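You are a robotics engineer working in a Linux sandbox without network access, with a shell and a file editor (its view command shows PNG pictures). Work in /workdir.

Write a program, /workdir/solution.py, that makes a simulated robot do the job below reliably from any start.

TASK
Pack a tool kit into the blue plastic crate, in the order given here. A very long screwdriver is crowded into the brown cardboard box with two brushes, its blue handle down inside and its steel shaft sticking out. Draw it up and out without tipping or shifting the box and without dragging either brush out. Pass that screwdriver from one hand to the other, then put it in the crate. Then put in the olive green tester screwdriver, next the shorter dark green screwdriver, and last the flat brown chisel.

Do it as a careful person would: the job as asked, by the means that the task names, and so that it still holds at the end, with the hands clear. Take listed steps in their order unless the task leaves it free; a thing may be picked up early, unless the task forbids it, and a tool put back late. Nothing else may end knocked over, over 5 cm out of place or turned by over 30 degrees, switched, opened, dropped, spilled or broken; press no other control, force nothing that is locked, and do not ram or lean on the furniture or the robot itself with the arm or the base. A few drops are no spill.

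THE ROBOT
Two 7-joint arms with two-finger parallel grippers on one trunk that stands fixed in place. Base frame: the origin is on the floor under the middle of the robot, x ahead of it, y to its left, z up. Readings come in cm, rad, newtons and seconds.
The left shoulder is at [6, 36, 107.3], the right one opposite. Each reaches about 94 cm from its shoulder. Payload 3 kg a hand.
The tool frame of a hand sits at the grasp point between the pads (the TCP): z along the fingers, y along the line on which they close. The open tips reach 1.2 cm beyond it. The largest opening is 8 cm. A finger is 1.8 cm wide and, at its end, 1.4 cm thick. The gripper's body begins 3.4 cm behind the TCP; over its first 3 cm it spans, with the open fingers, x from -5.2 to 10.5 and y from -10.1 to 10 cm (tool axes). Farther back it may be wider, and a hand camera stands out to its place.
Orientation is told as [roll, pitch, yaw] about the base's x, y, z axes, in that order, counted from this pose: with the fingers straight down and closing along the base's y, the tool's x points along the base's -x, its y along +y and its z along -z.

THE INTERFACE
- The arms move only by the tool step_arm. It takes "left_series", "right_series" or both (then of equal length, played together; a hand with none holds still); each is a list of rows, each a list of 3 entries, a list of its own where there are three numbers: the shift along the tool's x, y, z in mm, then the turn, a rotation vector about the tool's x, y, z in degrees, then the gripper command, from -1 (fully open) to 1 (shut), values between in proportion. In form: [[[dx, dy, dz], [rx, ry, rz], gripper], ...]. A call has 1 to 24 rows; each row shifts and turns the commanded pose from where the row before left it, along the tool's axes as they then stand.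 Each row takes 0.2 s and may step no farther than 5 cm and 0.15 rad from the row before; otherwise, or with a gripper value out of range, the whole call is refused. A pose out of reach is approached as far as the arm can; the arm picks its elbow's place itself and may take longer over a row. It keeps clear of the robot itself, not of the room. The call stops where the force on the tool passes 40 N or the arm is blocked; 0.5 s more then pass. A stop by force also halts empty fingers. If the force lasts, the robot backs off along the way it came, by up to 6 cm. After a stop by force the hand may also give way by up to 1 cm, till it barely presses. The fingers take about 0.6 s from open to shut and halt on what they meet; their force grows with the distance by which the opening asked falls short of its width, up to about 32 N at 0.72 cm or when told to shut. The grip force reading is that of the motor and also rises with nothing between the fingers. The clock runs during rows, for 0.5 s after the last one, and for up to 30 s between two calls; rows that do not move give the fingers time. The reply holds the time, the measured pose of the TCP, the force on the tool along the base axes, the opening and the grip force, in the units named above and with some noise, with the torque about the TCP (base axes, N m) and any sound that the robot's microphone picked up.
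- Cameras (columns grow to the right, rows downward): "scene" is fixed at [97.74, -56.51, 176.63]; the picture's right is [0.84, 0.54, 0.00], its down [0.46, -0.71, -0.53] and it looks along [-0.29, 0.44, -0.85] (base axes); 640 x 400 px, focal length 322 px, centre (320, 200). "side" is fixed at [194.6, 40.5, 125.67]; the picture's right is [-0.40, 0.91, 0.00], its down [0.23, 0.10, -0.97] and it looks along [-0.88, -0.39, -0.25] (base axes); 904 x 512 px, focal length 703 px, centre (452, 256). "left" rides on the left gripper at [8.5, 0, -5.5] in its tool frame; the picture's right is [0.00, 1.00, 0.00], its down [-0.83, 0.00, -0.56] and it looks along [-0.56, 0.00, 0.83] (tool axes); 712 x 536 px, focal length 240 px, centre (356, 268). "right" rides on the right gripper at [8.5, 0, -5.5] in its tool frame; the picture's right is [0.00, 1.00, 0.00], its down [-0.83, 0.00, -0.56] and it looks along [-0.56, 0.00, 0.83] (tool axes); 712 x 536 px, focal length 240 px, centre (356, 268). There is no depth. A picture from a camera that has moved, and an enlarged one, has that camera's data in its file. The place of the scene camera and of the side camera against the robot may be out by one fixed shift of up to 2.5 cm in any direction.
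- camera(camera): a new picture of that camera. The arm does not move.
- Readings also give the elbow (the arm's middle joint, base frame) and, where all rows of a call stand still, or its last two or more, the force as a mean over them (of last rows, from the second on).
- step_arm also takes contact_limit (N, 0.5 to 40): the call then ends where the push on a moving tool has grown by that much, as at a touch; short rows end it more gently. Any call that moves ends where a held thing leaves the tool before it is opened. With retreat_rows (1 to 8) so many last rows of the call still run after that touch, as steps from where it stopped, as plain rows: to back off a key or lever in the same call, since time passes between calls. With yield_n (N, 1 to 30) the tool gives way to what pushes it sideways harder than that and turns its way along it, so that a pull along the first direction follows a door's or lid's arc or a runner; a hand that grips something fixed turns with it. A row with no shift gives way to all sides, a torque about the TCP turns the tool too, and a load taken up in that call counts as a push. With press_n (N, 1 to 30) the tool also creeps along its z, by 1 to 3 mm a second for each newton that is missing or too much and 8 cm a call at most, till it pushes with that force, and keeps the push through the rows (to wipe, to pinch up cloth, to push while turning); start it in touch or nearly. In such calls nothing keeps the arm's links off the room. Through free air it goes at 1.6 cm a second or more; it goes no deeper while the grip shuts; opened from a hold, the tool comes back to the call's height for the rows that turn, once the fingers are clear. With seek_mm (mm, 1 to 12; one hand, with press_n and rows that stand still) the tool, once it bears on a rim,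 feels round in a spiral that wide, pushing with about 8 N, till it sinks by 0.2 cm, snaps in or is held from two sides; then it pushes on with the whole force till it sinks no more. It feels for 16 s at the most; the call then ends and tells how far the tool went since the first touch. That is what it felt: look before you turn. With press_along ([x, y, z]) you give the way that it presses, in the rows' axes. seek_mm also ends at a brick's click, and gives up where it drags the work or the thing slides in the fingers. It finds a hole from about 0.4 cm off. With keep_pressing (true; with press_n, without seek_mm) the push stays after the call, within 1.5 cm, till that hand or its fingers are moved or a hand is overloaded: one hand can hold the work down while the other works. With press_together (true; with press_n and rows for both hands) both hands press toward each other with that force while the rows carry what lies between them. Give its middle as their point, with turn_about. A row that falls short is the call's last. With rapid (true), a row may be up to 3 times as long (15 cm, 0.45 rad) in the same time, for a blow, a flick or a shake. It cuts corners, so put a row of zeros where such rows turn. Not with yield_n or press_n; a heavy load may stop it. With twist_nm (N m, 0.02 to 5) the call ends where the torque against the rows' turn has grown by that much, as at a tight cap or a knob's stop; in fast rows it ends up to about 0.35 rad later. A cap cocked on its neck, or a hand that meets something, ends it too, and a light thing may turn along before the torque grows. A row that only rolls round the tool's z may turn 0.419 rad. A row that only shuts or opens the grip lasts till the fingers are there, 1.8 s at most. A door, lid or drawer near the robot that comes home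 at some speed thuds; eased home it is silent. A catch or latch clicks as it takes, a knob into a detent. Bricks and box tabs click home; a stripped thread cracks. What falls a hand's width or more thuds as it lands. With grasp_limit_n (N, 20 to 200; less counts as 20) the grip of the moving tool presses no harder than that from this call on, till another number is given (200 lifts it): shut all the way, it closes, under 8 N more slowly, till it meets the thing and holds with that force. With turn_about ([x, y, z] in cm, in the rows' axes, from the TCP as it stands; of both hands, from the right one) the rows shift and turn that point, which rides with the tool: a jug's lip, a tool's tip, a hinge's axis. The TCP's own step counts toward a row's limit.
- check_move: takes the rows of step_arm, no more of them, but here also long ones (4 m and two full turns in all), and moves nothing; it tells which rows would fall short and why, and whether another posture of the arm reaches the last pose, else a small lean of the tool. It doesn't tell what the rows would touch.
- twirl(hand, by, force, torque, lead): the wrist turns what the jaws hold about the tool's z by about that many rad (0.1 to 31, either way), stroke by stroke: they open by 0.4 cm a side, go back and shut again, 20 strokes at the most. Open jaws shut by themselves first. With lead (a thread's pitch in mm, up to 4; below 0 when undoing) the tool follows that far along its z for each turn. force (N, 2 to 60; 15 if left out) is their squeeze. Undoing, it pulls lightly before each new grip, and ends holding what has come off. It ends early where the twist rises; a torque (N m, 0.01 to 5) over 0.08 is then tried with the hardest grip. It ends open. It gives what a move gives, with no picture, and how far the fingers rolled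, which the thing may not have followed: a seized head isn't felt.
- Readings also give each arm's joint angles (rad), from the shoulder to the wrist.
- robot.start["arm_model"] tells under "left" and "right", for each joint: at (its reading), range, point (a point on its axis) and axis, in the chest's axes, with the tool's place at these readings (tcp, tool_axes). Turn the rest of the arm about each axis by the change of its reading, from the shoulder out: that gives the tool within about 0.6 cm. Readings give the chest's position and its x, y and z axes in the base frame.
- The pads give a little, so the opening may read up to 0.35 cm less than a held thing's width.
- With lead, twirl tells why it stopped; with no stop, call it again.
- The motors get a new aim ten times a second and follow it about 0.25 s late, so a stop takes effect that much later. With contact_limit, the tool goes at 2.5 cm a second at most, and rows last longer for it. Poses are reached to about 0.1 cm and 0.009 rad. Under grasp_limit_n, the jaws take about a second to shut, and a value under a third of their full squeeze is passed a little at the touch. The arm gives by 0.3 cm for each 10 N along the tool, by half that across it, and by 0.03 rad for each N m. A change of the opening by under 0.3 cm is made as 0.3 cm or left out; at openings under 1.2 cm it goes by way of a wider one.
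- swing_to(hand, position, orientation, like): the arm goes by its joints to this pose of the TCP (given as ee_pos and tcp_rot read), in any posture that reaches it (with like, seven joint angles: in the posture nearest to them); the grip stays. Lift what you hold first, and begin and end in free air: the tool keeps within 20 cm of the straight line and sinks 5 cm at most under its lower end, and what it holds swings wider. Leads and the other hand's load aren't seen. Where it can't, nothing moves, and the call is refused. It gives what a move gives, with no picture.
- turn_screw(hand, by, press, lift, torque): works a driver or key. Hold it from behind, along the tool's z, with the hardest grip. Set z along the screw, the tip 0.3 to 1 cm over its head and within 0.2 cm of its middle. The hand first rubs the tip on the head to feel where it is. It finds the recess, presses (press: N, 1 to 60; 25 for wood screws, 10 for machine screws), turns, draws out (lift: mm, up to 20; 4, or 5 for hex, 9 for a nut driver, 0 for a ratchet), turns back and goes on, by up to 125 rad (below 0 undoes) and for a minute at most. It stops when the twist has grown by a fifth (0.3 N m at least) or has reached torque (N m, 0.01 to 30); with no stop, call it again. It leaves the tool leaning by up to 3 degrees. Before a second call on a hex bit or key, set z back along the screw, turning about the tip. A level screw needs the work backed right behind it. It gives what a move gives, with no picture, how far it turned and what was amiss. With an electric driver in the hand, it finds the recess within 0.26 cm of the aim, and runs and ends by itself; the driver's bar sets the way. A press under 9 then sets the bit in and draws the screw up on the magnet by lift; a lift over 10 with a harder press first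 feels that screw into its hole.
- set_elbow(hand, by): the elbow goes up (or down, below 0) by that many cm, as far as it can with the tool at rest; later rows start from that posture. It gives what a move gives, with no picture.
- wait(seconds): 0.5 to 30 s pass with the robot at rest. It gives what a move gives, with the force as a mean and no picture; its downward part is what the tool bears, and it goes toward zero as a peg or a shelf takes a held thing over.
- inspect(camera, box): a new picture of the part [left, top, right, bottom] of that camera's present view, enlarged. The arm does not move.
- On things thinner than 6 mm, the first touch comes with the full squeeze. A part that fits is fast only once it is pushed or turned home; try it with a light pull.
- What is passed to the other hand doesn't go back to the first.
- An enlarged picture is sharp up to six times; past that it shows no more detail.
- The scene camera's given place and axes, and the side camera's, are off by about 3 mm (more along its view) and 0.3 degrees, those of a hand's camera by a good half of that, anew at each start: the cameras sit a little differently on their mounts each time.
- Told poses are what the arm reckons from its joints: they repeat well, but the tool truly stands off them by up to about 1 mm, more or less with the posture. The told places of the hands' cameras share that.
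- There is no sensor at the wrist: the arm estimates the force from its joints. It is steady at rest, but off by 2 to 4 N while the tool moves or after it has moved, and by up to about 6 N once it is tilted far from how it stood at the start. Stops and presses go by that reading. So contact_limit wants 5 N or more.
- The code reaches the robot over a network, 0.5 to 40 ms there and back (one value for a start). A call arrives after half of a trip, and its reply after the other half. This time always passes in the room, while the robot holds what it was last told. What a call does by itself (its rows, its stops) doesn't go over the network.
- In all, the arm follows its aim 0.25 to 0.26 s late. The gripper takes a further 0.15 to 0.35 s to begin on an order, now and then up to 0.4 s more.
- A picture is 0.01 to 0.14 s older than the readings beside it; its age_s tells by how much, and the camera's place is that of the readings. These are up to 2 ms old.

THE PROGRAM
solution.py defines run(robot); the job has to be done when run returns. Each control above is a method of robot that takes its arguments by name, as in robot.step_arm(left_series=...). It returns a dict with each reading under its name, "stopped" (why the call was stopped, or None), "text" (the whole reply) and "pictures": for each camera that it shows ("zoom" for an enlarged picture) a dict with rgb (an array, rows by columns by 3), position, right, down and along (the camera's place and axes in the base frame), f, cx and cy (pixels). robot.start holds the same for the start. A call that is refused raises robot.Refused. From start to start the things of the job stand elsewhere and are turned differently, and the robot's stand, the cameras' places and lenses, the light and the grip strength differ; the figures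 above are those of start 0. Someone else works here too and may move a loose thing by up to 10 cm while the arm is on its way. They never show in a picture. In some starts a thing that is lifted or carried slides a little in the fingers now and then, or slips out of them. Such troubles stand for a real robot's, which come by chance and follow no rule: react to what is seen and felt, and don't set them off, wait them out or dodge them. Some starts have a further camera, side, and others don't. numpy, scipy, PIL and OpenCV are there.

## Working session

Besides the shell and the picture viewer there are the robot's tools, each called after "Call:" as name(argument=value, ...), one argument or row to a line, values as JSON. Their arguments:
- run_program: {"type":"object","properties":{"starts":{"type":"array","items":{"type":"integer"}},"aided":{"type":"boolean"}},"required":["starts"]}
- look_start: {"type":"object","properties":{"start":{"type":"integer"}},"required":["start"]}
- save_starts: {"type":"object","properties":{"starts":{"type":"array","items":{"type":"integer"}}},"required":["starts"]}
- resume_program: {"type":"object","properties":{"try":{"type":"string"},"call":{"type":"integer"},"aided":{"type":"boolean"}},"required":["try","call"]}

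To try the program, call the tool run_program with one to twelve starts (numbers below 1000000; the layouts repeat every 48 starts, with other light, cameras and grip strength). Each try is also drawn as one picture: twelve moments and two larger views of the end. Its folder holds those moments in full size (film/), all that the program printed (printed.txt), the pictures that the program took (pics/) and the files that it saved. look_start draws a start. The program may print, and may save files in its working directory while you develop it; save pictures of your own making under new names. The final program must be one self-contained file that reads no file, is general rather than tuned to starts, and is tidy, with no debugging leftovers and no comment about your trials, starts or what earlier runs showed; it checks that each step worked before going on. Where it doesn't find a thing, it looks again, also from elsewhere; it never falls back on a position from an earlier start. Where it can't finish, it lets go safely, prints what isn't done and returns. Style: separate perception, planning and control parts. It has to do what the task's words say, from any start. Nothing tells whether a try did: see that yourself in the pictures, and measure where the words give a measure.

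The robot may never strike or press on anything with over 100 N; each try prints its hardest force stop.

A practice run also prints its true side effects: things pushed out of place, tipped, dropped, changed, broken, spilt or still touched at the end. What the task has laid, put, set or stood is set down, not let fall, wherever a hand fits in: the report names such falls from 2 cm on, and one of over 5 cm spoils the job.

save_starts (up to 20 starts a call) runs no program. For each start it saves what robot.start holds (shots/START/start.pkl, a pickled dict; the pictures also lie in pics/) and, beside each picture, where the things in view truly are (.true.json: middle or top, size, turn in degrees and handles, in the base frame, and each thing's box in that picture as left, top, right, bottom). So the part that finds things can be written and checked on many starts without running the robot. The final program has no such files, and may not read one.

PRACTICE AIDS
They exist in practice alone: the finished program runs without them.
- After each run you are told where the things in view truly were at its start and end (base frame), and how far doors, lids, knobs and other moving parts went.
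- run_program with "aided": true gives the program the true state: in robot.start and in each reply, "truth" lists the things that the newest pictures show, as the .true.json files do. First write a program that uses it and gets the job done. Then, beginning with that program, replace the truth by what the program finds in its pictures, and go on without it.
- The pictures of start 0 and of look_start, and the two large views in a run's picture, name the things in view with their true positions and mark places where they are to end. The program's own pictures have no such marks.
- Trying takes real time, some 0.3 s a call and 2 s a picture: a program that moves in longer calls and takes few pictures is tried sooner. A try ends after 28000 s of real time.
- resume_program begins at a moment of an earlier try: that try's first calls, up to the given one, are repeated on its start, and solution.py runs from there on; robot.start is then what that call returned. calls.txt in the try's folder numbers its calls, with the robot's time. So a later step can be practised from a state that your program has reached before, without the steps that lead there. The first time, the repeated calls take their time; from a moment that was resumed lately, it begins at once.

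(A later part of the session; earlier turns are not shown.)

```bash
cd /workdir; cat dev/fake.py; echo ------; cat dev/x_inbox.py; echo ------; cat dev/x_drop.py; echo -----; cat dev/x_log.py
```

```text
"""Kinematic stand-in for the robot; perception is stubbed with the truth. usage: fake.py [-v] [-t] layouts"""
import sys,time,pickle,copy,traceback
sys.path.insert(0,'/workdir/dev')
import core
from t_plan import *
ARGS=sys.argv[1:]; V='-v' in ARGS; TROUBLE='-t' in ARGS
class Fake:
    class Refused(Exception): pass
    def __init__(s,i,seed):
        s.P,s.room=setup(i%48); s.start=pickle.load(open(f'/workdir/shots/{i%48}/start.pkl','rb')); s.rng=np.random.default_rng(seed)
        s.T={h:hand_pose(s.start[h+'_ee_pos']) for h in SIDE}; s.w={h:8. for h in SIDE}; s.T0=dict(s.T)
        s.held={}; s.falls={}; s.log=[]; s.worst={'hand':99,'arm':99,'load':99,'other':99,'reach':99}; s.n=0; s.t=0; s.moved=set(); s.last=0
    def note(s,*a):
        s.log.append(' '.join(map(str,a)))
        if V: print('   ',*a)
    def reply(s,stopped=None):
        r={'stopped':stopped,'pictures':{},'t':s.t}
        for h in SIDE:
            r[h+'_ee_pos']=s.T[h][:3,3].copy(); r[h+'_tcp_rot']=Rotation.from_matrix(s.T[h][:3,:3]@FINGERS_DOWN).as_euler('xyz'); r[h+'_gripper_width']=s.w[h]
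            r[h+'_elbow']=s.P.arms[h].posture(s.T[h])[0][-4,:3]
        return r
    def pic(s,c):
        p=dict(s.start['pictures'][c])
        if c in SIDE:
            M=s.T[c]@inverse(s.T0[c]); p['position']=carry(M,np.array([p['position']],float))[0]
            for k in ('right','down','along'): p[k]=M[:3,:3]@p[k]
        return p
    def camera(s,camera): return dict(s.reply(),pictures={camera:s.pic(camera)})
    def inspect(s,camera,box): return dict(s.reply(),pictures={'zoom':s.pic(camera)})
    def set_elbow(s,hand,by): return s.reply()
    def wait(s,seconds): return s.reply()
    def swing_to(s,hand,position,orientation,like=None):
        s.T[hand]=pose(Rotation.from_euler('xyz',orientation).as_matrix()@FINGERS_DOWN,position); return s.reply()
    def drop(s,h,why):
        hold=s.held.pop(h); tool=hold.tool
        if any(o.tool is tool for o in s.held.values()): return
        T=s.T[h]@hold.grip; mid=tool.point(T); fl=s.room.floor(mid)
        fall=tool.point(T,tool.balance)[2]-(fl+tool.lying-tool.slope*tool.balance); yaw=heading(T)
        for k in range(200):
            j=(fall>4)*(1+k/10); L=tool.lying_at(mid+s.rng.normal(0,j*1.2,3),yaw+s.rng.normal(0,0.3*j),0); L=tool.lying_at(tool.point(L),heading(L),s.room.floor(tool.point(L)))
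            if not j or s.P.clearance(place_balls(L,tool.balls()))>0: break
        s.room.tools[tool]=L; s.falls[tool]=fall
        s.note(why,tool.name,h,'fall %.1f'%fall,'crate' if s.room.in_crate(tool.point(L)) else 'bench')
    def close(s,h,want=0.):
        cands=[(t,T) for t,T in s.room.tools.items()]+[(o.tool,s.T[o.hand]@o.grip) for o in s.held.values() if o.hand!=h]
        for tool,T in cands:
            G=inverse(s.T[h])@T; a=-dot(G[:3,3],G[:3,0])[0]; p=tool.point(G,a)
            if 0<a<tool.length and abs(p[1])<s.w[h]/2 and np.hypot(p[0],p[2])<1.6 and want<tool.grip_near(a)[1]:
                d=unit(G[:3,0]*(1,0,1)); ax=np.cross(G[:3,0],d); R=spin(unit(ax),np.arcsin(np.linalg.norm(ax)))
                G=pose(R,p*(1,0,1))@shifted(G,-p)
                s.held[h]=Hold(h,tool,G); s.room.tools.pop(tool,None); s.w[h]=float(tool.grip_near(a)[1]); s.note('grasp',tool.name,h,'%.1f'%a); return
        s.w[h]=want
        if want==0: s.note('empty grasp')
    def shove(s,balls,way):
        for tool,L in list(s.room.tools.items()):
            for _ in range(60):
                d=tool.distance(L,balls[:,:3])-balls[:,3]; k=d.argmin()
                if d[k]>-0.02: break
                a=np.clip((balls[k,:3]-L[:3,3])@L[:3,0],0,tool.length); p=tool.point(L,a); n=unit((p-balls[k,:3])*(1,1,0)); c=tool.point(L,0.7*tool.balance)
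                rho2=(tool.handle*0.45)**2; r=np.cross(EZ,p-c)[:2]; M=np.eye(2)+np.outer(r,r)/rho2; w=unit(way*(1,1,0))[:2]
                f=np.linalg.solve(M,w); t=np.array([-n[1],n[0]]); fn,ft=f@n[:2],f@t
                if fn<=0 or abs(ft)>0.9*fn: f=n[:2]+0.9*np.sign(ft)*t*(fn>0)
                f=f*min(-d[k],0.05)/max((M@f)@n[:2],0.1*np.linalg.norm(M@f))
                L=pose(spin(EZ,f@r/rho2),c+np.r_[f,0])@shifted(L,-c)
                for _ in range(5):
                    b=place_balls(L,tool.balls()); dd=s.room.distance(b[:,:3])-b[:,3]+0.3; k=dd.argmin()
                    if dd[k]>0: break
                    n=unit(np.array([s.room.distance(b[k:k+1,:3]+e*0.1)[0]-s.room.distance(b[k:k+1,:3]-e*0.1)[0] for e in (EX,EY,0*EZ)])); c=tool.point(L,tool.balance)
                    m=np.cross(b[k,:3]-c,n)[2]; g=-dd[k]/(1+m*m/rho2); L=pose(spin(EZ,g*m/rho2),c+g*n)@shifted(L,-c)
                s.room.tools[tool]=L
                if not s.log or not s.log[-1].startswith('shove'): s.note('shove',tool.name)
    def step_arm(s,left_series=None,right_series=None,contact_limit=None):
        s.n+=1; series={h:r for h,r in (('left',left_series),('right',right_series)) if r}; s.t+=0.5
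        for k in range(len(next(iter(series.values())))):
            s.t+=0.2
            for h,rows in series.items():
                assert len(rows)<=24; sh,tu,g=rows[k]; assert np.linalg.norm(sh)<=50 and np.linalg.norm(tu)<=8.59 and -1<=g<=1,(sh,tu,g)
                T=s.T[h]@pose(spin(np.radians(tu)),np.array(sh)/10); want=(1-g)*4
                arm,lim=s.P.arms[h].posture(T); s.worst['reach']=min(s.worst['reach'],lim[0])
                low=T[2,3]-fingertip_depth(T[:3,:3],s.w[h])-s.room.floor(T[:3,3])
                if h in s.held: low=min(low,s.P.headroom(s.held[h].balls(T))+0.3)
                if low<-0.05 and T[2,3]<s.T[h][2,3]:
                    if not contact_limit: s.note('RAM')
                    return s.reply('contact')
                if lim[0]<-1 : s.note('out of reach'); continue
                s.T[h]=T
                if h in s.held and want>s.w[h]: s.drop(h,'release')
                if h not in s.held:
                    if want<s.w[h]-1e-6 and want<2.5: s.close(h,want)
                    else: s.w[h]=want
                body=place_balls(T,hand_balls(s.w[h]))
                if h not in s.held and s.w[h]>7.9: s.shove(body[:FINGERS],T[:3,:3]@np.array(sh))
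                for key,v in (('hand',s.P.clearance(body)),('arm',s.P.clearance(arm)),('load',s.P.clearance(s.held[h].balls(T)) if h in s.held else 99),('other',separation(np.vstack([body,arm]),s.P.arms[OTHER[h]].body(s.T[OTHER[h]],s.w[OTHER[h]])))):
                    s.worst[key]=min(s.worst[key],v)
                    if V and v<0.1: print('      tight',key,'%.1f'%v,h,coordinates(T).round(1),[f.name for f in traceback.extract_stack()[-7:-2]])
                if TROUBLE:
                    if h in s.held and len(s.held)==1 and np.linalg.norm(sh)>1 and s.rng.random()<0.003:
                        s.drop(h,'SLIP'); s.w[h]=0.; return s.reply('the held thing left the tool')
                    for tool,L in list(s.room.tools.items()):
                        if tool not in s.moved and h not in s.held and np.linalg.norm(tool.point(L,tool.balance)-T[:3,3])<7:
                            s.moved.add(tool)
                            if s.rng.random()<0.15 and not s.room.in_crate(tool.point(L)):
                                for _ in range(50):
                                    a=s.rng.uniform(0,6.28); M=shifted(L,s.rng.uniform(4,10)*np.array([np.cos(a),np.sin(a),0])); b=place_balls(M,tool.balls())
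                                    if s.P.clearance(b)>0.5 and s.room.inland(b).min()>1 and s.P.tool_clearance(b,tool)>0.5: s.room.tools[tool]=M; s.note('MOVED',tool.name); break
        return s.reply()
def main(i):
    F=Fake(i,i)
    def room(self,shift):
        self.rig.glide({h:SURVEY[h] for h in SIDE}); r=copy.deepcopy(F.room); r.tools={}; return r
    def sight(views,room,tool,centre,span):
        T=F.room.tools.get(tool)
        return [Sighting(T.copy(),0.7,0.7,1.)] if T is not None and (np.abs(tool.point(T)-centre)[:2]<span).all() else []
    core.Job.survey_from=room; core.sight_tool=sight
    core.sight_again=lambda v,room,tool,T: sight([v],room,tool,tool.point(T),17)
    def lying(view,mask,room,tool,T):
        L=F.room.tools.get(tool)
        there=L is not None and np.linalg.norm(tool.point(L)-tool.point(T))<1.5
        return Sighting(L.copy() if there else T,0.7*there,0.7*there,1.)
    core.fit_lying=lying
    core.sight_held=lambda v,hold,tcp: Sighting(tcp@F.held[hold.hand].grip if hold.hand in F.held else tcp,0.7,0.7,1.)
    core.seek_crate=lambda v,T,*a,**k:(T.copy(),0.8); core.follow_crate=lambda *a:None
    out=[]; core.print=lambda *a:(out.append(' '.join(map(str,a))),V and print(*a))
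    t0=time.time()
    try: core.run(F)
    except Exception: out.append('CRASH '+traceback.format_exc()[-600:])
    ok=[t in F.room.tools and F.room.in_crate(t.point(F.room.tools[t])) for t in KIT]
    print('%3d'%i,'ok  ' if all(ok) and max(F.falls.values())<5 else 'FAIL','falls',' '.join('%.1f'%F.falls.get(t,99) for t in KIT),' '.join('%s %.1f'%kv for kv in F.worst.items()),'shoves',sum(l.startswith('shove') for l in F.log),'grasps',sum(l.startswith('grasp') for l in F.log),'t%.0f cpu%.0f'%(F.t,time.time()-t0),
          *['\n      '+l for l in dict.fromkeys(out) if 'is in the crate' not in l and not (TROUBLE and ('left the tool' in l or 'lost what' in l or 'closed to 0' in l))],*['\n      '+l for l in dict.fromkeys(F.log) if l[:3] in('RAM','out') or (l[:4]=='SLIP' and 'crate' in l)],flush=True)
if __name__=='__main__':
    for a in ARGS:
        if a[0]!='-':
            for i in (range(*map(int,a.split(':'))) if ':' in a else [int(a)]): main(i)
------
# dev only: the robot first stands the long screwdriver in the box, then does the job from there
def _insert(self):
    rig, room, P = self.rig, self.room, self.planner
    rng = np.random.default_rng(int(abs(room.box[0, 3]) * 10))
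    T = room.tools[LONG]; height = P.drawing_height(); best = None
    def target(q):
        butt = carry(room.box, np.stack([q[0], q[1], 0 * q[0] + 1.6], -1)); rim = carry(room.box, np.stack([q[2], q[3], 0 * q[0] + 15], -1))
        a = unit(rim - butt); return pose(spin(EZ, np.arctan2(a[:, 1], a[:, 0])) @ spin(EY, -np.arcsin(a[:, 2])) @ spin(EX, q[4]), butt)
    def sequel(hold, q):
        S = target(q); out = shifted(S, S[:, :3, 0] * (height - S[:, 2, 3:]) / S[:, 2, :1]); G = inverse(hold.grip)
        passage = LONG.point(S, np.arange(2, 30.0)[:, None])
        free = np.minimum(room.clutter_distance(passage), block_distance(passage, room.box, BOX_SIZE, BOX_WALL)).min(0)
        return strain(P.slacks("right", np.stack([backed(S @ G, 11), S @ G, out @ G]), 4.5).min(0), free - 2.0) + 30 * (np.arccos(S[:, 2, 0]) - 0.25) ** 2 - 0.9 * LONG.imbalance(hold.place)
    B = [(-6, 6), (-4, 4), (-6, 6), (-4, 4), (-np.pi, np.pi)]
    pick, _ = P.pick("right", LONG, T, B, sequel)
    while self.hold is None:
        try:
            r = self.approach(pick, self.locate(LONG))
            if r: self.take_up(pick, *r); self.travel("right", shifted(rig.tcp("right"), 3 * EZ)); rig.glide({"right": shifted(rig.tcp("right"), EZ)}, 0.06); self.check_hold()
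            else: pick, _ = P.pick("right", LONG, self.locate(LONG), B, sequel)
        except Setback as e: print("dev", e); self.recover()
    q, _ = P.search(lambda q: sequel(self.hold, q), B, "dev")
    S = target(q[:, None])[0]; G = inverse(self.hold.grip)
    self.travel("right", shifted(S, S[:3, 0] * (height - S[2, 3]) / S[2, 0]) @ G)
    self.review_grip(); G = inverse(self.hold.grip)
    self.travel("right", shifted(S, S[:3, 0] * (height - S[2, 3]) / S[2, 0]) @ G)
    rig.creep("right", shifted(S, -S[:3, 0] * 0.4) @ G, np.inf)
    rig.grip("right", 8); self.hold = None; room.tools.pop(LONG, None)
    rig.creep("right", backed(rig.tcp("right"), 11), np.inf)
    room.tools[LONG] = S
    for hand in SIDE: self.travel(hand, SURVEY[hand])
    print("dev: inserted at call", _S["n"])
    self.survey()
_pack = Job.pack
def _pack2(self, tool):
    if tool is LONG:
        _insert(self); _pack(self, tool)
Job.pack = _pack2
------
# dev only: the program itself opens the fingers once per tool somewhere on a carrying route, to practise the recovery
_rng = np.random.default_rng(); _dropped = set(); _follow = Job.follow
def _follow2(self, hand, route):
    rig = self.rig
    if not self.holds(hand) or self.hold.tool in _dropped or _rng.random() < (0.5 if self.hold.tool is LONG else 0.15):
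        return _follow(self, hand, route)
    _dropped.add(self.hold.tool)
    pts = [rig.tcp(hand)] + list(route); L = np.r_[0, np.cumsum([gap(a, b)[0] + 1 for a, b in zip(pts, pts[1:])])]
    at = L[-1] * _rng.random() ** 0.6; k = int(np.searchsorted(L, at)) - 1
    _follow(self, hand, route[:k])
    a, b = rig.leg(hand, route[k]); u = (at - L[k]) / (L[k + 1] - L[k])
    rig.glide({hand: from_coordinates(a + (b - a) * u)}, 0.8); self.check_hold()
    T = rig.tcp(hand); print("FORCED", self.hold.tool.name, T[:3, 3].round(0), "crate" if self.room.in_crate(T[:3, 3]) else "")
    rig.grip(hand, self.hold.width + 1.5); rig.grip(hand, 0); self.check_hold()
    _follow(self, hand, route[k:])
Job.follow = _follow2
-----
import pickle as _pk, time as _tm, functools as _ft, traceback as _tb
np.set_printoptions(precision=2, suppress=True, linewidth=200)
_print = print
_LOG = []
def print(*a):
    _LOG.append(" ".join(str(x) for x in a))
    if not str(a[0]).startswith((" ", "==")): _print("t%.0f" % _S["t"], *a)
_S = {"n": 0, "rec": [], "truth": None}
class _Proxy:
    def __init__(s, r): s._r = r; s.start = r.start; _S["truth"] = r.start.get("truth"); _S["t"] = r.start["t"]
    def __getattr__(s, name):
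        f = getattr(s._r, name)
        if name == "Refused": return f
        def call(**kw):
            r = f(**kw); _S["n"] += 1
            if r.get("truth"): _S["truth"] = r["truth"]
            if "t" in r: _S["t"] = r["t"]
            if name == "step_arm":
                for h in SIDE:
                    if h + "_series" in kw:
                        print("    #%d t%.0f %s %dr%s" % (_S["n"], r["t"], h[0], len(kw[h + "_series"]), " c" if "contact_limit" in kw else ""),
                              r[h + "_ee_pos"], np.round(r[h + "_tcp_rot"], 2), "w", r[h + "_gripper_width"], "F", r[h + "_ft_force"], (r["stopped"] or "")[:110],
                              [l[:200] for l in r["text"].splitlines() if "sound" in l.lower() or "heard" in l.lower() or "out of reach" in l] or "")
                        if "contact_limit" not in kw and hasattr(_S.get("rig"), "arms") and len(kw[h + "_series"]) > 3:
                            T = pose(Rotation.from_euler("xyz", r[h + "_tcp_rot"]).as_matrix() @ FINGERS_DOWN, r[h + "_ee_pos"])
                            _S["rec"].append(("posture", h, T, r[h + "_joint angles"], r[h + "_elbow"]))
            elif name in ("camera", "inspect"): print("    #%d %s" % (_S["n"], name), kw)
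            else: print("    #%d %s" % (_S["n"], name), kw, r["stopped"])
            return r
        return call
def _slim(v):
    return dict(eye=v.eye, matrix=v.matrix, focal=v.focal, rgb=cv2.imencode(".png", v.rgb)[1], clear=np.packbits(v.clear > 0), cast=getattr(v, "cast", 0))
_vi = View.__init__
def _vinit(self, picture, cast=0.0): _vi(self, picture, cast); self.cast = cast
View.__init__ = _vinit
def _true(tool):
    for t in _S["truth"] or []:
        n = t["name"]
        if (n == "screwdriver" and tool is (LONG if t["size"][0] > 20 else SHORT)) or (n == "tester screwdriver" and tool is TESTER) or (n == "cold chisel" and tool is CHISEL):
            return t["centre"], t["yaw"], t["tilt"]
def _wrap(owner, name, after=None):
    f = owner[name] if isinstance(owner, dict) else getattr(owner, name)
    @_ft.wraps(f)
    def g(*a, **k):
        t0 = _tm.process_time()
        if after is None: print("==", name, *[x.name for x in a if isinstance(x, Tool)])
        out = f(*a, **k)
        if after: after(out, _tm.process_time() - t0, *a, **k)
        return out
    if isinstance(owner, dict): owner[name] = g
    else: setattr(owner, name, g)
def _desc(tool, s): return "%s %.0f s%.2f e%.2f v%.2f" % (tool.point(s.pose), np.degrees(heading(s.pose)), s.score, s.edges, s.shown)
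def _a_sight(out, dt, views, room, tool, centre, span, expected=None):
    print("  sight", tool.name, " | ".join(_desc(tool, s) for s in out[:3]), "true", _true(tool), "%.1fs" % dt)
    _S["rec"].append(("sight", [_slim(v) for v in views], dict(level=room.level, crate=room.crate.copy(), tools={t.name: T.copy() for t, T in room.tools.items()}), tool.name, centre, span, expected, _true(tool)))
def _a_again(out, dt, view, room, tool, T):
    print("  again", tool.name, " | ".join(_desc(tool, s) for s in out[:3]), "expected", tool.point(T), "true", _true(tool), "%.1fs" % dt)
    _S["rec"].append(("again", [_slim(view)], dict(level=room.level, crate=room.crate.copy(), tools={t.name: T.copy() for t, T in room.tools.items()}), tool.name, T, _true(tool)))
_wrap(globals(), "sight_again", _a_again)
def _a_held(out, dt, view, hold, tcp, *a):
    views = [view]
    if out is not None: print("  held", hold.tool.name, "expected", hold.tool.point(tcp @ hold.grip), "seen", _desc(hold.tool, out), "turn %.1f" % np.degrees(gap(out.pose, tcp @ hold.grip)[1]), "true", _true(hold.tool), "%.1fs" % dt)
    _S["rec"].append(("held", [_slim(v) for v in views], hold.hand, hold.tool.name, hold.grip.copy(), tcp, _true(hold.tool)))
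_ll = Job.last_look
def _last_look(self, hand, tool, T):
    f = globals()["fit_lying"]
    def g(view, mask, room, tool, T):
        out = f(view, mask, room, tool, T)
        print("  last", tool.name, _desc(tool, out), "expected", tool.point(T), "true", _true(tool))
        _S["rec"].append(("last", [_slim(view)], dict(level=room.level, crate=room.crate.copy(), tools={t.name: T.copy() for t, T in room.tools.items()}), tool.name, T, _true(tool)))
        return out
    globals()["fit_lying"] = g
    try: return _ll(self, hand, tool, T)
    finally: globals()["fit_lying"] = f
Job.last_look = _last_look
def _a_room(room, dt, *a):
    print("  room level %.2f crate" % room.level, room.crate[:2, 3], "%.1f" % np.degrees(heading(room.crate)), "box", None if room.box is None else (room.box[:2, 3], round(np.degrees(heading(room.box)))), len(room.clutter), "%.0fs" % dt)
    _S["rec"].append(("room", room.level, room.outline, room.crate.copy(), None if room.box is None else room.box.copy(), room.clutter.astype(np.float32)))
_wrap(globals(), "sight_tool", _a_sight); _wrap(globals(), "sight_held", _a_held); _wrap(globals(), "build_room", _a_room)
def _a_stand(out, dt, views, room, tool, T):
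    print("  standing", _desc(tool, out), "axis", out.pose[:3, 0], "true", _true(tool), "%.1fs" % dt)
    if _S.get("stood") is not views[0]: _S["rec"].append(("standing", [_slim(v) for v in views], T, _true(tool)))
    _S["stood"] = views[0]
_wrap(globals(), "fit_standing", _a_stand)
def _a_same(out, dt, view, earlier, points):
    pixels = view.project(points); pixels = pixels[sample(view.clear * earlier.clear, pixels) > 0.99]
    print("  unchanged", out, len(pixels), len(pixels) > 5 and np.corrcoef([sample(v.log, pixels).ravel() for v in (view, earlier)])[0, 1])
_wrap(globals(), "box_at_rest", lambda out, dt, *a: print("  box at rest", out))
def _a_prop(out, dt, views, room, tool, centre):
    print("  propped", tool.name, len(views), " | ".join(_desc(tool, s) for s in out[:2]), "true", _true(tool), "%.1fs" % dt)
    _S["rec"].append(("propped", [_slim(v) for v in views], dict(level=room.level, crate=room.crate.copy(), tools={t.name: T.copy() for t, T in room.tools.items()}), tool.name, centre, _true(tool)))
_wrap(globals(), "sight_propped", _a_prop)
_do = Job.draw_out
def _draw_out(self, draw, expected):
    f = globals()["fit_propped"]
    def g(views, room, tool, T):
        out = f(views, room, tool, T); print("  refit", _desc(tool, out), "expected", tool.point(T), "true", _true(tool)); return out
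    globals()["fit_propped"] = g
    try: return _do(self, draw, expected)
    finally: globals()["fit_propped"] = f
Job.draw_out = _draw_out
for _n in ("fetch", "draw_out", "push", "untangle", "hand_over", "stow", "lay_nearer", "recover", "finish"): _wrap(Job, _n)
_wrap(Planner, "search", lambda out, dt, s, c, b, what, *h: print("  plan", what, out[0], "cost %.1f %.1fs" % (out[1], dt)))
_wrap(Planner, "nudge", lambda out, dt, *a: print("  plan nudge", out.hand, out.way, "%.1fs" % dt))
_wrap(Planner, "route", lambda out, dt, s, hand, *a: print("  route", hand, len(out), "%.1fs" % dt))
def _a_moved(out, dt, job):
    print("  crate moved", out, "%.1fs" % dt, "match %.2f" % _S.get("match", -1), [(t["name"], t.get("centre")) for t in _S["truth"] or [] if t["name"] in ("box", "plastic crate")])
_wrap(Job, "crate_moved", _a_moved); _wrap(globals(), "crate_match", lambda out, dt, *a: _S.update(match=out))
_wrap(Rig, "__init__", lambda out, dt, s, r: _S.update(rig=s))
_run = run
def run(robot):
    try: _run(_Proxy(robot))
    except Exception: print(_tb.format_exc())
    _pk.dump(_S["rec"], open("rec.pkl", "wb"))
    open("log.txt", "w").write("\n".join(_LOG) + "\n")
```

```bash
cd /workdir; sed -n 318,402p src/c_planning.py
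```

```text
    def raising_cost(self, plan, stages):
        """The cost of the hand's way to such a tool and up with it."""
        poses = np.stack([*run_up(stages[0]), *np.linspace(*stages[1:], 4)])
        body = place_balls(poses[:2], hand_balls(plan.opening))
        return self.wariness(stages[1]) + strain(
            self.slacks(plan.hand, poses, plan.opening).min(0), self.headroom(body[0]),
            self.tool_clearance(body, plan.tool).min(0), self.tool_clearance(body[..., FINGERS:, :], None).min(0))

    def draw_cost(self, draw, T):
        """Counts how wide the passage is for the handle between the box's rim and the brushes."""
        room, tool, (stages, hold) = self.room, draw.tool, draw.stages(T)
        passage = tool.point(stages[1] @ hold.grip, np.arange(tool.handle, tool.length - 8)[:, None])
        free = np.minimum(room.clutter_distance(passage), block_distance(passage, room.box, BOX_SIZE, BOX_WALL))
        cost = 8 * np.exp(tool.radius(tool.handle / 2) - free.min(0)) + 20 * (draw.way[4:] ** 2).sum(0)
        return cost + 0.2 * tool.imbalance(hold.place) + self.raising_cost(draw, stages), hold

    def hoist_cost(self, hoist, T):
        """Counts how free the tool's way up is."""
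        stages, hold = hoist.stages(T)
        free = self.clearance(hold.balls(np.linspace(*stages[1:], 8))).min(0)
        cost = 4 * np.exp(-free / 0.8) + 0.2 * (hoist.way[4:] ** 2).sum(0)
        return cost + hoist.tool.imbalance(hold.place) + self.raising_cost(hoist, stages), hold

    # ---- pushing a tool out into the open -----------------------------------

    def openness(self, points, tool):
        """How much room a hand has round points of a tool."""
        free = np.minimum(self.room.distance(points + 3 * EZ), 3 * self.room.tool_distance(points, tool))
        return np.minimum(free, 11)

    def nudge_cost(self, nudge, T):
        tool = nudge.tool
        start, _, push = nudge.stroke(T, self.room.floor(tool.point(T)))
        poses = np.stack([*run_up(start), *run_up(shifted(start, push)), shifted(start, push / 2)])
        bodies = place_balls(poses, hand_balls(nudge.opening))
        stages = np.stack([nudge.outcome(T, share) for share in (0, 0.5, 1)])
        lying, halfway, pushed = place_balls(stages, tool.balls())
        ahead, swept = place_balls(shifted(stages[0], push), tool.balls()), np.concatenate([halfway, pushed], -2)
        places = tool.grip_near(tool.balance * np.array([[0.4], [1.1], [1.5], [1.9]]))[0]
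        grips = np.stack([tool.point(stage, places) for stage in stages])
        before, after = self.openness(grips[::2], tool)
        gain, on_bench = (after - before).max(0), self.room.inland(grips[1:]).min((0, 1))
        cost = strain(self.slacks(nudge.hand, poses, nudge.opening).min(0) + (0, 0, 0, 0, 0, 0.3),
                      self.tool_clearance(bodies, tool).min(0), self.tool_clearance(bodies[:3], None).min(0),
                      self.clearance(ahead) - np.minimum(self.clearance(lying), 0), self.clearance(swept) + 3,
                      self.tool_clearance(swept, tool) + 0.5, on_bench / 2 - 1.5, gain - 0.5)
        cost += 0.5 * lean(start) ** 2 + nudge.way[2] ** 2 + self.wariness(start) + self.sweep(lying, pushed)
        return cost + 6 * self.litter(bodies[0, :, :FINGERS]) - 0.4 * (gain + (after - before).mean(0))

    def awkwardness(self, hands, tool, T):
        """The cost of the easiest grasp of a tool that lies at T."""
        return min(optimise(lambda p: self.pick_cost(Pick(hand, tool, p), T)[0], self.pick_bounds(tool), self.rng)[1]
                   for hand in hands)

    def nudge(self, hands, tool, T):
        """Of the best pushes at each stretch of a tool, the one after which it is easiest to take."""
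        if self.room.propped(tool, T):
            raise Setback(f"there is no clear way to take the {tool.name} from where it leans")
        marks, options = tool.length * np.array([-0.3, 0, 0.25, 0.6, 1, 1.3]), []
        for hand, stretch in itertools.product(hands, zip(marks, marks[1:])):
            bounds = [stretch, (-1, 1), (-0.6, 0.6), (2, 7), (-np.pi, np.pi), (-0.9, 0.9), (-0.4, 0.4)]
            way, price = optimise(lambda p: self.nudge_cost(Nudge(hand, tool, p), T), bounds, self.rng, 1.5)
            if price < 90:
                nudge = Nudge(hand, tool, way)
                options.append((price + min(self.awkwardness(hands, tool, nudge.outcome(T)), 25), nudge))
        if not options:
            raise Setback(f"there is no clear way to take the {tool.name} or to push it")
        return min(options, key=lambda option: option[0])[1]

    # ---- setting down -------------------------------------------------------

    def berth(self, hold, frame, p):
        """The berth for a place (x, y in a frame), heading, roll, dip and gap; and the tool's fall."""
        x, y, yaw, roll, dip, gap_left = p
        tool, gap_left = hold.tool, np.maximum(gap_left, 0)
        rot = spin(EZ, yaw) @ spin(EY, tool.slope + dip) @ spin(EX, roll)
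        rot = frame[:3, :3] @ rot @ np.swapaxes(hold.grip[..., :3, :3], -1, -2)
        balls = hold.balls(pose(rot))
        depth = np.maximum(-least(balls, balls[..., 2]), fingertip_depth(rot, hold.width + RELEASE_GAP))
        pos = frame[:3, 3] + np.multiply.outer(x, frame[:3, 0]) + np.multiply.outer(y, frame[:3, 1])
        floor = self.room.floor(pos)
        pos[..., 2] = floor + depth + gap_left
        tcp = pose(rot, pos)
        fall = tool.point(tcp @ hold.grip, tool.balance)[..., 2] - (floor + tool.lying - tool.slope * tool.balance)
```

```bash
cd /workdir; cat src/d_control.py; grep -n "^def \|^class \|    def " src/b_perception.py
```

```text
# =============================================================================
# Control
# =============================================================================

class Rig:
    """Moves the arms, works the grippers and takes pictures; keeps the newest readings."""
    MOST_ROWS = 24
    TOUCH = 7.0

    def __init__(self, robot):
        self.robot, self.reading = robot, robot.start
        chest = pose(np.array(robot.start["chest axes"]).T, robot.start["chest position"])
        self.arms = {hand: Arm(hand, robot.start["arm_model"][hand], chest) for hand in SIDE}
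        self.asked = {hand: FULL_OPENING for hand in SIDE}
        self.mishaps = []
        self.casts = dict.fromkeys((*SIDE, "scene"), 0.0)
        self.casts = {camera: colour_cast(self.view(camera, robot.start)) for camera in self.casts}
        self.first_views = {camera: self.view(camera, robot.start) for camera in self.casts}
        self.first_poses = {hand: self.tcp(hand) for hand in SIDE}

    def tcp(self, hand):
        rot = Rotation.from_euler("xyz", self.reading[hand + "_tcp_rot"]).as_matrix()
        return pose(rot @ FINGERS_DOWN, self.reading[hand + "_ee_pos"])

    def opening(self, hand):
        return self.reading[hand + "_gripper_width"]

    def body(self, hand):
        return self.arms[hand].body(self.tcp(hand), self.opening(hand))

    def view(self, camera, reply):
        """A camera's picture in a reply, with the robot masked out."""
        pictures = reply["pictures"]
        view = View(pictures["zoom" if "zoom" in pictures else camera], self.casts[camera])
        for hand in SIDE:
            if hand == camera:
                view.blank_hand(self.tcp(hand), self.opening(hand))
            else:
                view.blank_balls(view.clear, self.body(hand) + (0, 0, 0, 0 if camera in SIDE else 2))
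        return view

    def look(self, camera):
        return self.view(camera, self.robot.camera(camera=camera))

    def look_closely(self, hand, points):
        """A view from a hand's camera, enlarged to show the given points."""
        first, since = self.first_views[hand], self.first_poses[hand] @ inverse(self.tcp(hand))
        size = np.array(first.size)
        pixels = np.clip(first.project(carry(since, points)), 0, size)
        extent = size * np.clip((np.ptp(pixels, axis=0) / size).max(), 0.17, 0.95)
        corner = np.clip((pixels.min(0) + pixels.max(0) - extent) / 2, 0, size - extent)
        box = np.r_[corner, corner + extent].astype(int).tolist()
        return self.view(hand, self.robot.inspect(camera=hand, box=box))

    def rows(self, hand, poses):
        """The rows that lead a hand from the first of the poses through the others."""
        steps = inverse(poses[:-1]) @ poses[1:]
        turns = Rotation.from_matrix(steps[:, :3, :3]).as_rotvec(degrees=True)
        grip = 1 - 2 * self.asked[hand] / FULL_OPENING
        return [[(10 * step[:3, 3]).tolist(), turn.tolist(), grip] for step, turn in zip(steps, turns)]

    def leg(self, hand, goal):
        """Coordinates of the hand as it stands and of a goal, less than a half turn apart."""
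        start, goal = coordinates(self.tcp(hand)), coordinates(goal)
        goal[5] = start[5] + wrap(goal[5] - start[5])
        return start, goal

    def command(self, control, **arguments):
        """Calls a control of the robot and tells why it was stopped, if it was."""
        try:
            self.reading = control(**arguments)
        except self.robot.Refused as refusal:
            raise Setback(f"a move was refused: {refusal}") from refusal
        return self.reading["stopped"]

    def send(self, series, **limits):
        return self.command(self.robot.step_arm, **{hand + "_series": rows for hand, rows in series.items()}, **limits)

    def settle(self):
        """Lets the arms come fully to rest."""
        self.command(self.robot.wait, seconds=0.5)

    def stray(self, hand):
        """How far an elbow is from where the arm's model has it."""
        return np.linalg.norm(self.body(hand)[Arm.ELBOW, :3] - self.reading[hand + "_elbow"])

    def lift_elbow(self, hand):
        if self.stray(hand) > 6:
            with suppress(Setback):
                self.command(self.robot.set_elbow, hand=hand, by=30)

    def unwind(self, hand):
        """Rolls a hand to the middle of its last joint's range."""
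        model = self.robot.start["arm_model"][hand]
        way = np.sign(np.dot(model["axis"][6], model["tool_axes"][2]))
        by = way * (np.mean(model["range"][6]) - self.reading[hand + "_joint angles"][6])
        self.glide({hand: self.tcp(hand) @ pose(spin(EZ, by))})

    def resume_posture(self, hand):
        """Takes an arm by its joints to the kind of posture that it started in; the hand ends where it is."""
        like = [*self.robot.start[hand + "_joint angles"][:6], self.reading[hand + "_joint angles"][6]]
        self.command(self.robot.swing_to, hand=hand, position=self.reading[hand + "_ee_pos"],
                     orientation=self.reading[hand + "_tcp_rot"], like=like)

    def glide(self, goals, pace=1.0):
        """Takes one hand or both straight to their goals, easing in and out."""
        while True:
            legs = {hand: self.leg(hand, goal) for hand, goal in goals.items()}
            need = max(np.max(leg_size(*leg) / (3.0, 0.095)) for leg in legs.values()) / pace + 1
            parts = int(np.ceil(need / self.MOST_ROWS))
            t = np.linspace(0, 1, int(np.ceil(need / parts)) + 1)[:, None]
            poses = {hand: from_coordinates(a + (b - a) * t * t * (3 - 2 * t) / parts) for hand, (a, b) in legs.items()}
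            stopped = self.send({hand: self.rows(hand, poses[hand]) for hand in goals})
            if stopped:
                raise Setback(f"a move was stopped: {stopped}")
            for hand in goals:
                distance, angle = gap(self.tcp(hand), poses[hand][-1])
                if distance > 1.5 or angle > 0.12:
                    raise Setback(f"the {hand} hand fell short")
            if parts == 1:
                return

    def feel(self, hand, goal, step=0.5):
        """Takes a hand slowly toward a goal; tells why it stopped on the way, if it did."""
        a, b = self.leg(hand, goal)
        count = np.clip(np.ceil(np.max(leg_size(a, b) / (step, 0.05))), 1, self.MOST_ROWS)
        poses = from_coordinates(np.linspace(a, b, int(count) + 1))
        opening = self.opening(hand)
        stopped = self.send({hand: self.rows(hand, poses)}, contact_limit=self.TOUCH)
        if self.opening(hand) < 0.75 * opening and not self.asked[hand]:
            raise Setback(f"the {hand} hand lost what it held")
        return stopped

    def creep(self, hand, goal, tolerance=0.25):
        """Takes a hand slowly to a goal and tells whether it got there. A touch that holds it up
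        twice running, farther from the goal than the tolerance, is a setback."""
        for _ in range(4):
            before = gap(self.tcp(hand), goal)[0]
            stopped = self.feel(hand, goal)
            left = gap(self.tcp(hand), goal)[0]
            if left < (0.25 if stopped else 0.5):
                return True
            if before - left < 0.5:
                break
        if left > tolerance:
            self.mishaps.append(goal)
            raise Setback(f"the {hand} hand was held up {left:.1f} cm short")
        return False

    def touch_down(self, hand, goal, early=0.0):
        """Brings a hand down to where it should touch; tells how much higher it did, or None."""
        if self.creep(hand, shifted(goal, 0.9 * EZ), early) and not self.feel(hand, shifted(goal, -1.5 * EZ), 0.1):
            return None
        return self.tcp(hand)[2, 3] - goal[2, 3]

    def pinch(self, hold, tolerance):
        """Shuts the fingers for a hold. They stop short at first, so as not to squeeze something
        thinner; if the width is wrong, they open again and that is a setback."""
        hand, opening = hold.hand, self.asked[hold.hand]
        for stage in (max(hold.least_width - 0.8, 0), 0):
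            self.grip(hand, stage)
            found = self.opening(hand)
            if not hold.least_width - 0.45 < found < hold.width + tolerance + 2 * (stage > 0):
                self.grip(hand, opening)
                raise Setback(f"the {hand} hand closed to {found:.1f} cm, not to {hold.width:.1f} cm")

    def grip(self, hand, opening):
        self.asked[hand] = float(np.clip(opening, 0, FULL_OPENING))
        self.send({hand: self.rows(hand, np.array([self.tcp(hand)] * 2))})
7:def ramp(x, low, high):
11:def sample(image, pixels):
18:def chroma(log_rgb):
24:def colour_match(log_rgb, name):
40:def colour_cast(view):
50:class View:
53:    def __init__(self, picture, cast=0.0):
63:    def project(self, points):
67:    def depth(self, points):
70:    def homography(self, z):
74:    def blank_solid(self, mask, points):
85:    def blank_balls(self, mask, balls):
94:    def blank_hand(self, tcp, opening):
104:    def past_walls(self, crate, point=None):
114:    def open_to_bench(self, room):
126:class Chart:
129:    def __init__(self, low, high, cell):
133:    def warp(self, view, image, z):
140:    def points(self, z):
144:    def place(self, cells):
147:    def count(self, points):
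154:    def mean_over(self, image, offsets):
161:def rectangle_sides(length, width, yaw, step=0.2):
172:def stereo_cloud(centre, around, planes=96):
174:    def detail(view):
177:    def window(image):
211:def find_bench(points):
227:def find_rim(points, length, width):
241:def heaps(points):
249:def find_clutter(points, level, crate, box):
265:def bulky_clutter(room):
272:def true_clutter(room):
278:def build_room(points, colours, views):
312:class Outline:
320:def contrast(difference):
324:def edge_profiles(view, mask, line, colour, reach):
332:    def look(image, across):
345:def fit_outline(views, masks, outline, colour, T, pivot, freedoms, reaches):
373:def outline_match(views, masks, outline, colour, T, slack):
389:def level_freedoms(T, along, across, turn):
395:def crate_outline(T, eye):
414:def crate_match(views, T, masks=None):
421:def fit_crate(views, T, rise=0.0):
428:def seek_crate(view, T, span, turn=0.0, rise=0.0):
437:def follow_crate(view, earlier, T):
447:def box_outline(T, eye):
465:def fit_box(views, T):
471:def end_on(eye, tool, T):
476:def tool_outline(tool):
483:    def outline(T, eye):
510:class Sighting:
518:def skin_match(view, mask, tool, T):
534:def even_ground(view, tool, T):
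542:def fit_tool(view, mask, tool, T, freedoms, reaches, pivot):
554:def as_seen(tool, in_crate):
560:def may_be_on_edge(room, tool, place, span=0.0):
565:def fit_lying(view, mask, room, tool, T):
579:def handle_guesses(tool, view, mask, chart, z):
594:def framed_bars(layers, length, half):
609:def plain_bars(layers, length, half):
620:def bar_guesses(tool, view, mask, chart, z, measures):
641:def search_chart(view, mask, room, centre, span):
649:def could_lie(room, tool, T):
656:def sight_tool(views, room, tool, centre, span):
679:def sight_again(view, room, tool, T):
690:def fit_stretch(views, masks, tool, T, low, high, freedoms):
693:    def outline(at, eye):
705:def fit_standing(views, room, tool, T):
713:def sight_standing(views, room, tool):
727:def fit_propped(views, room, tool, T):
742:def propped_guesses(views, room, tool, centre):
760:def sight_propped(views, room, tool, centre):
767:def box_at_rest(view, earlier, room):
777:def sight_held(view, hold, tcp):
```

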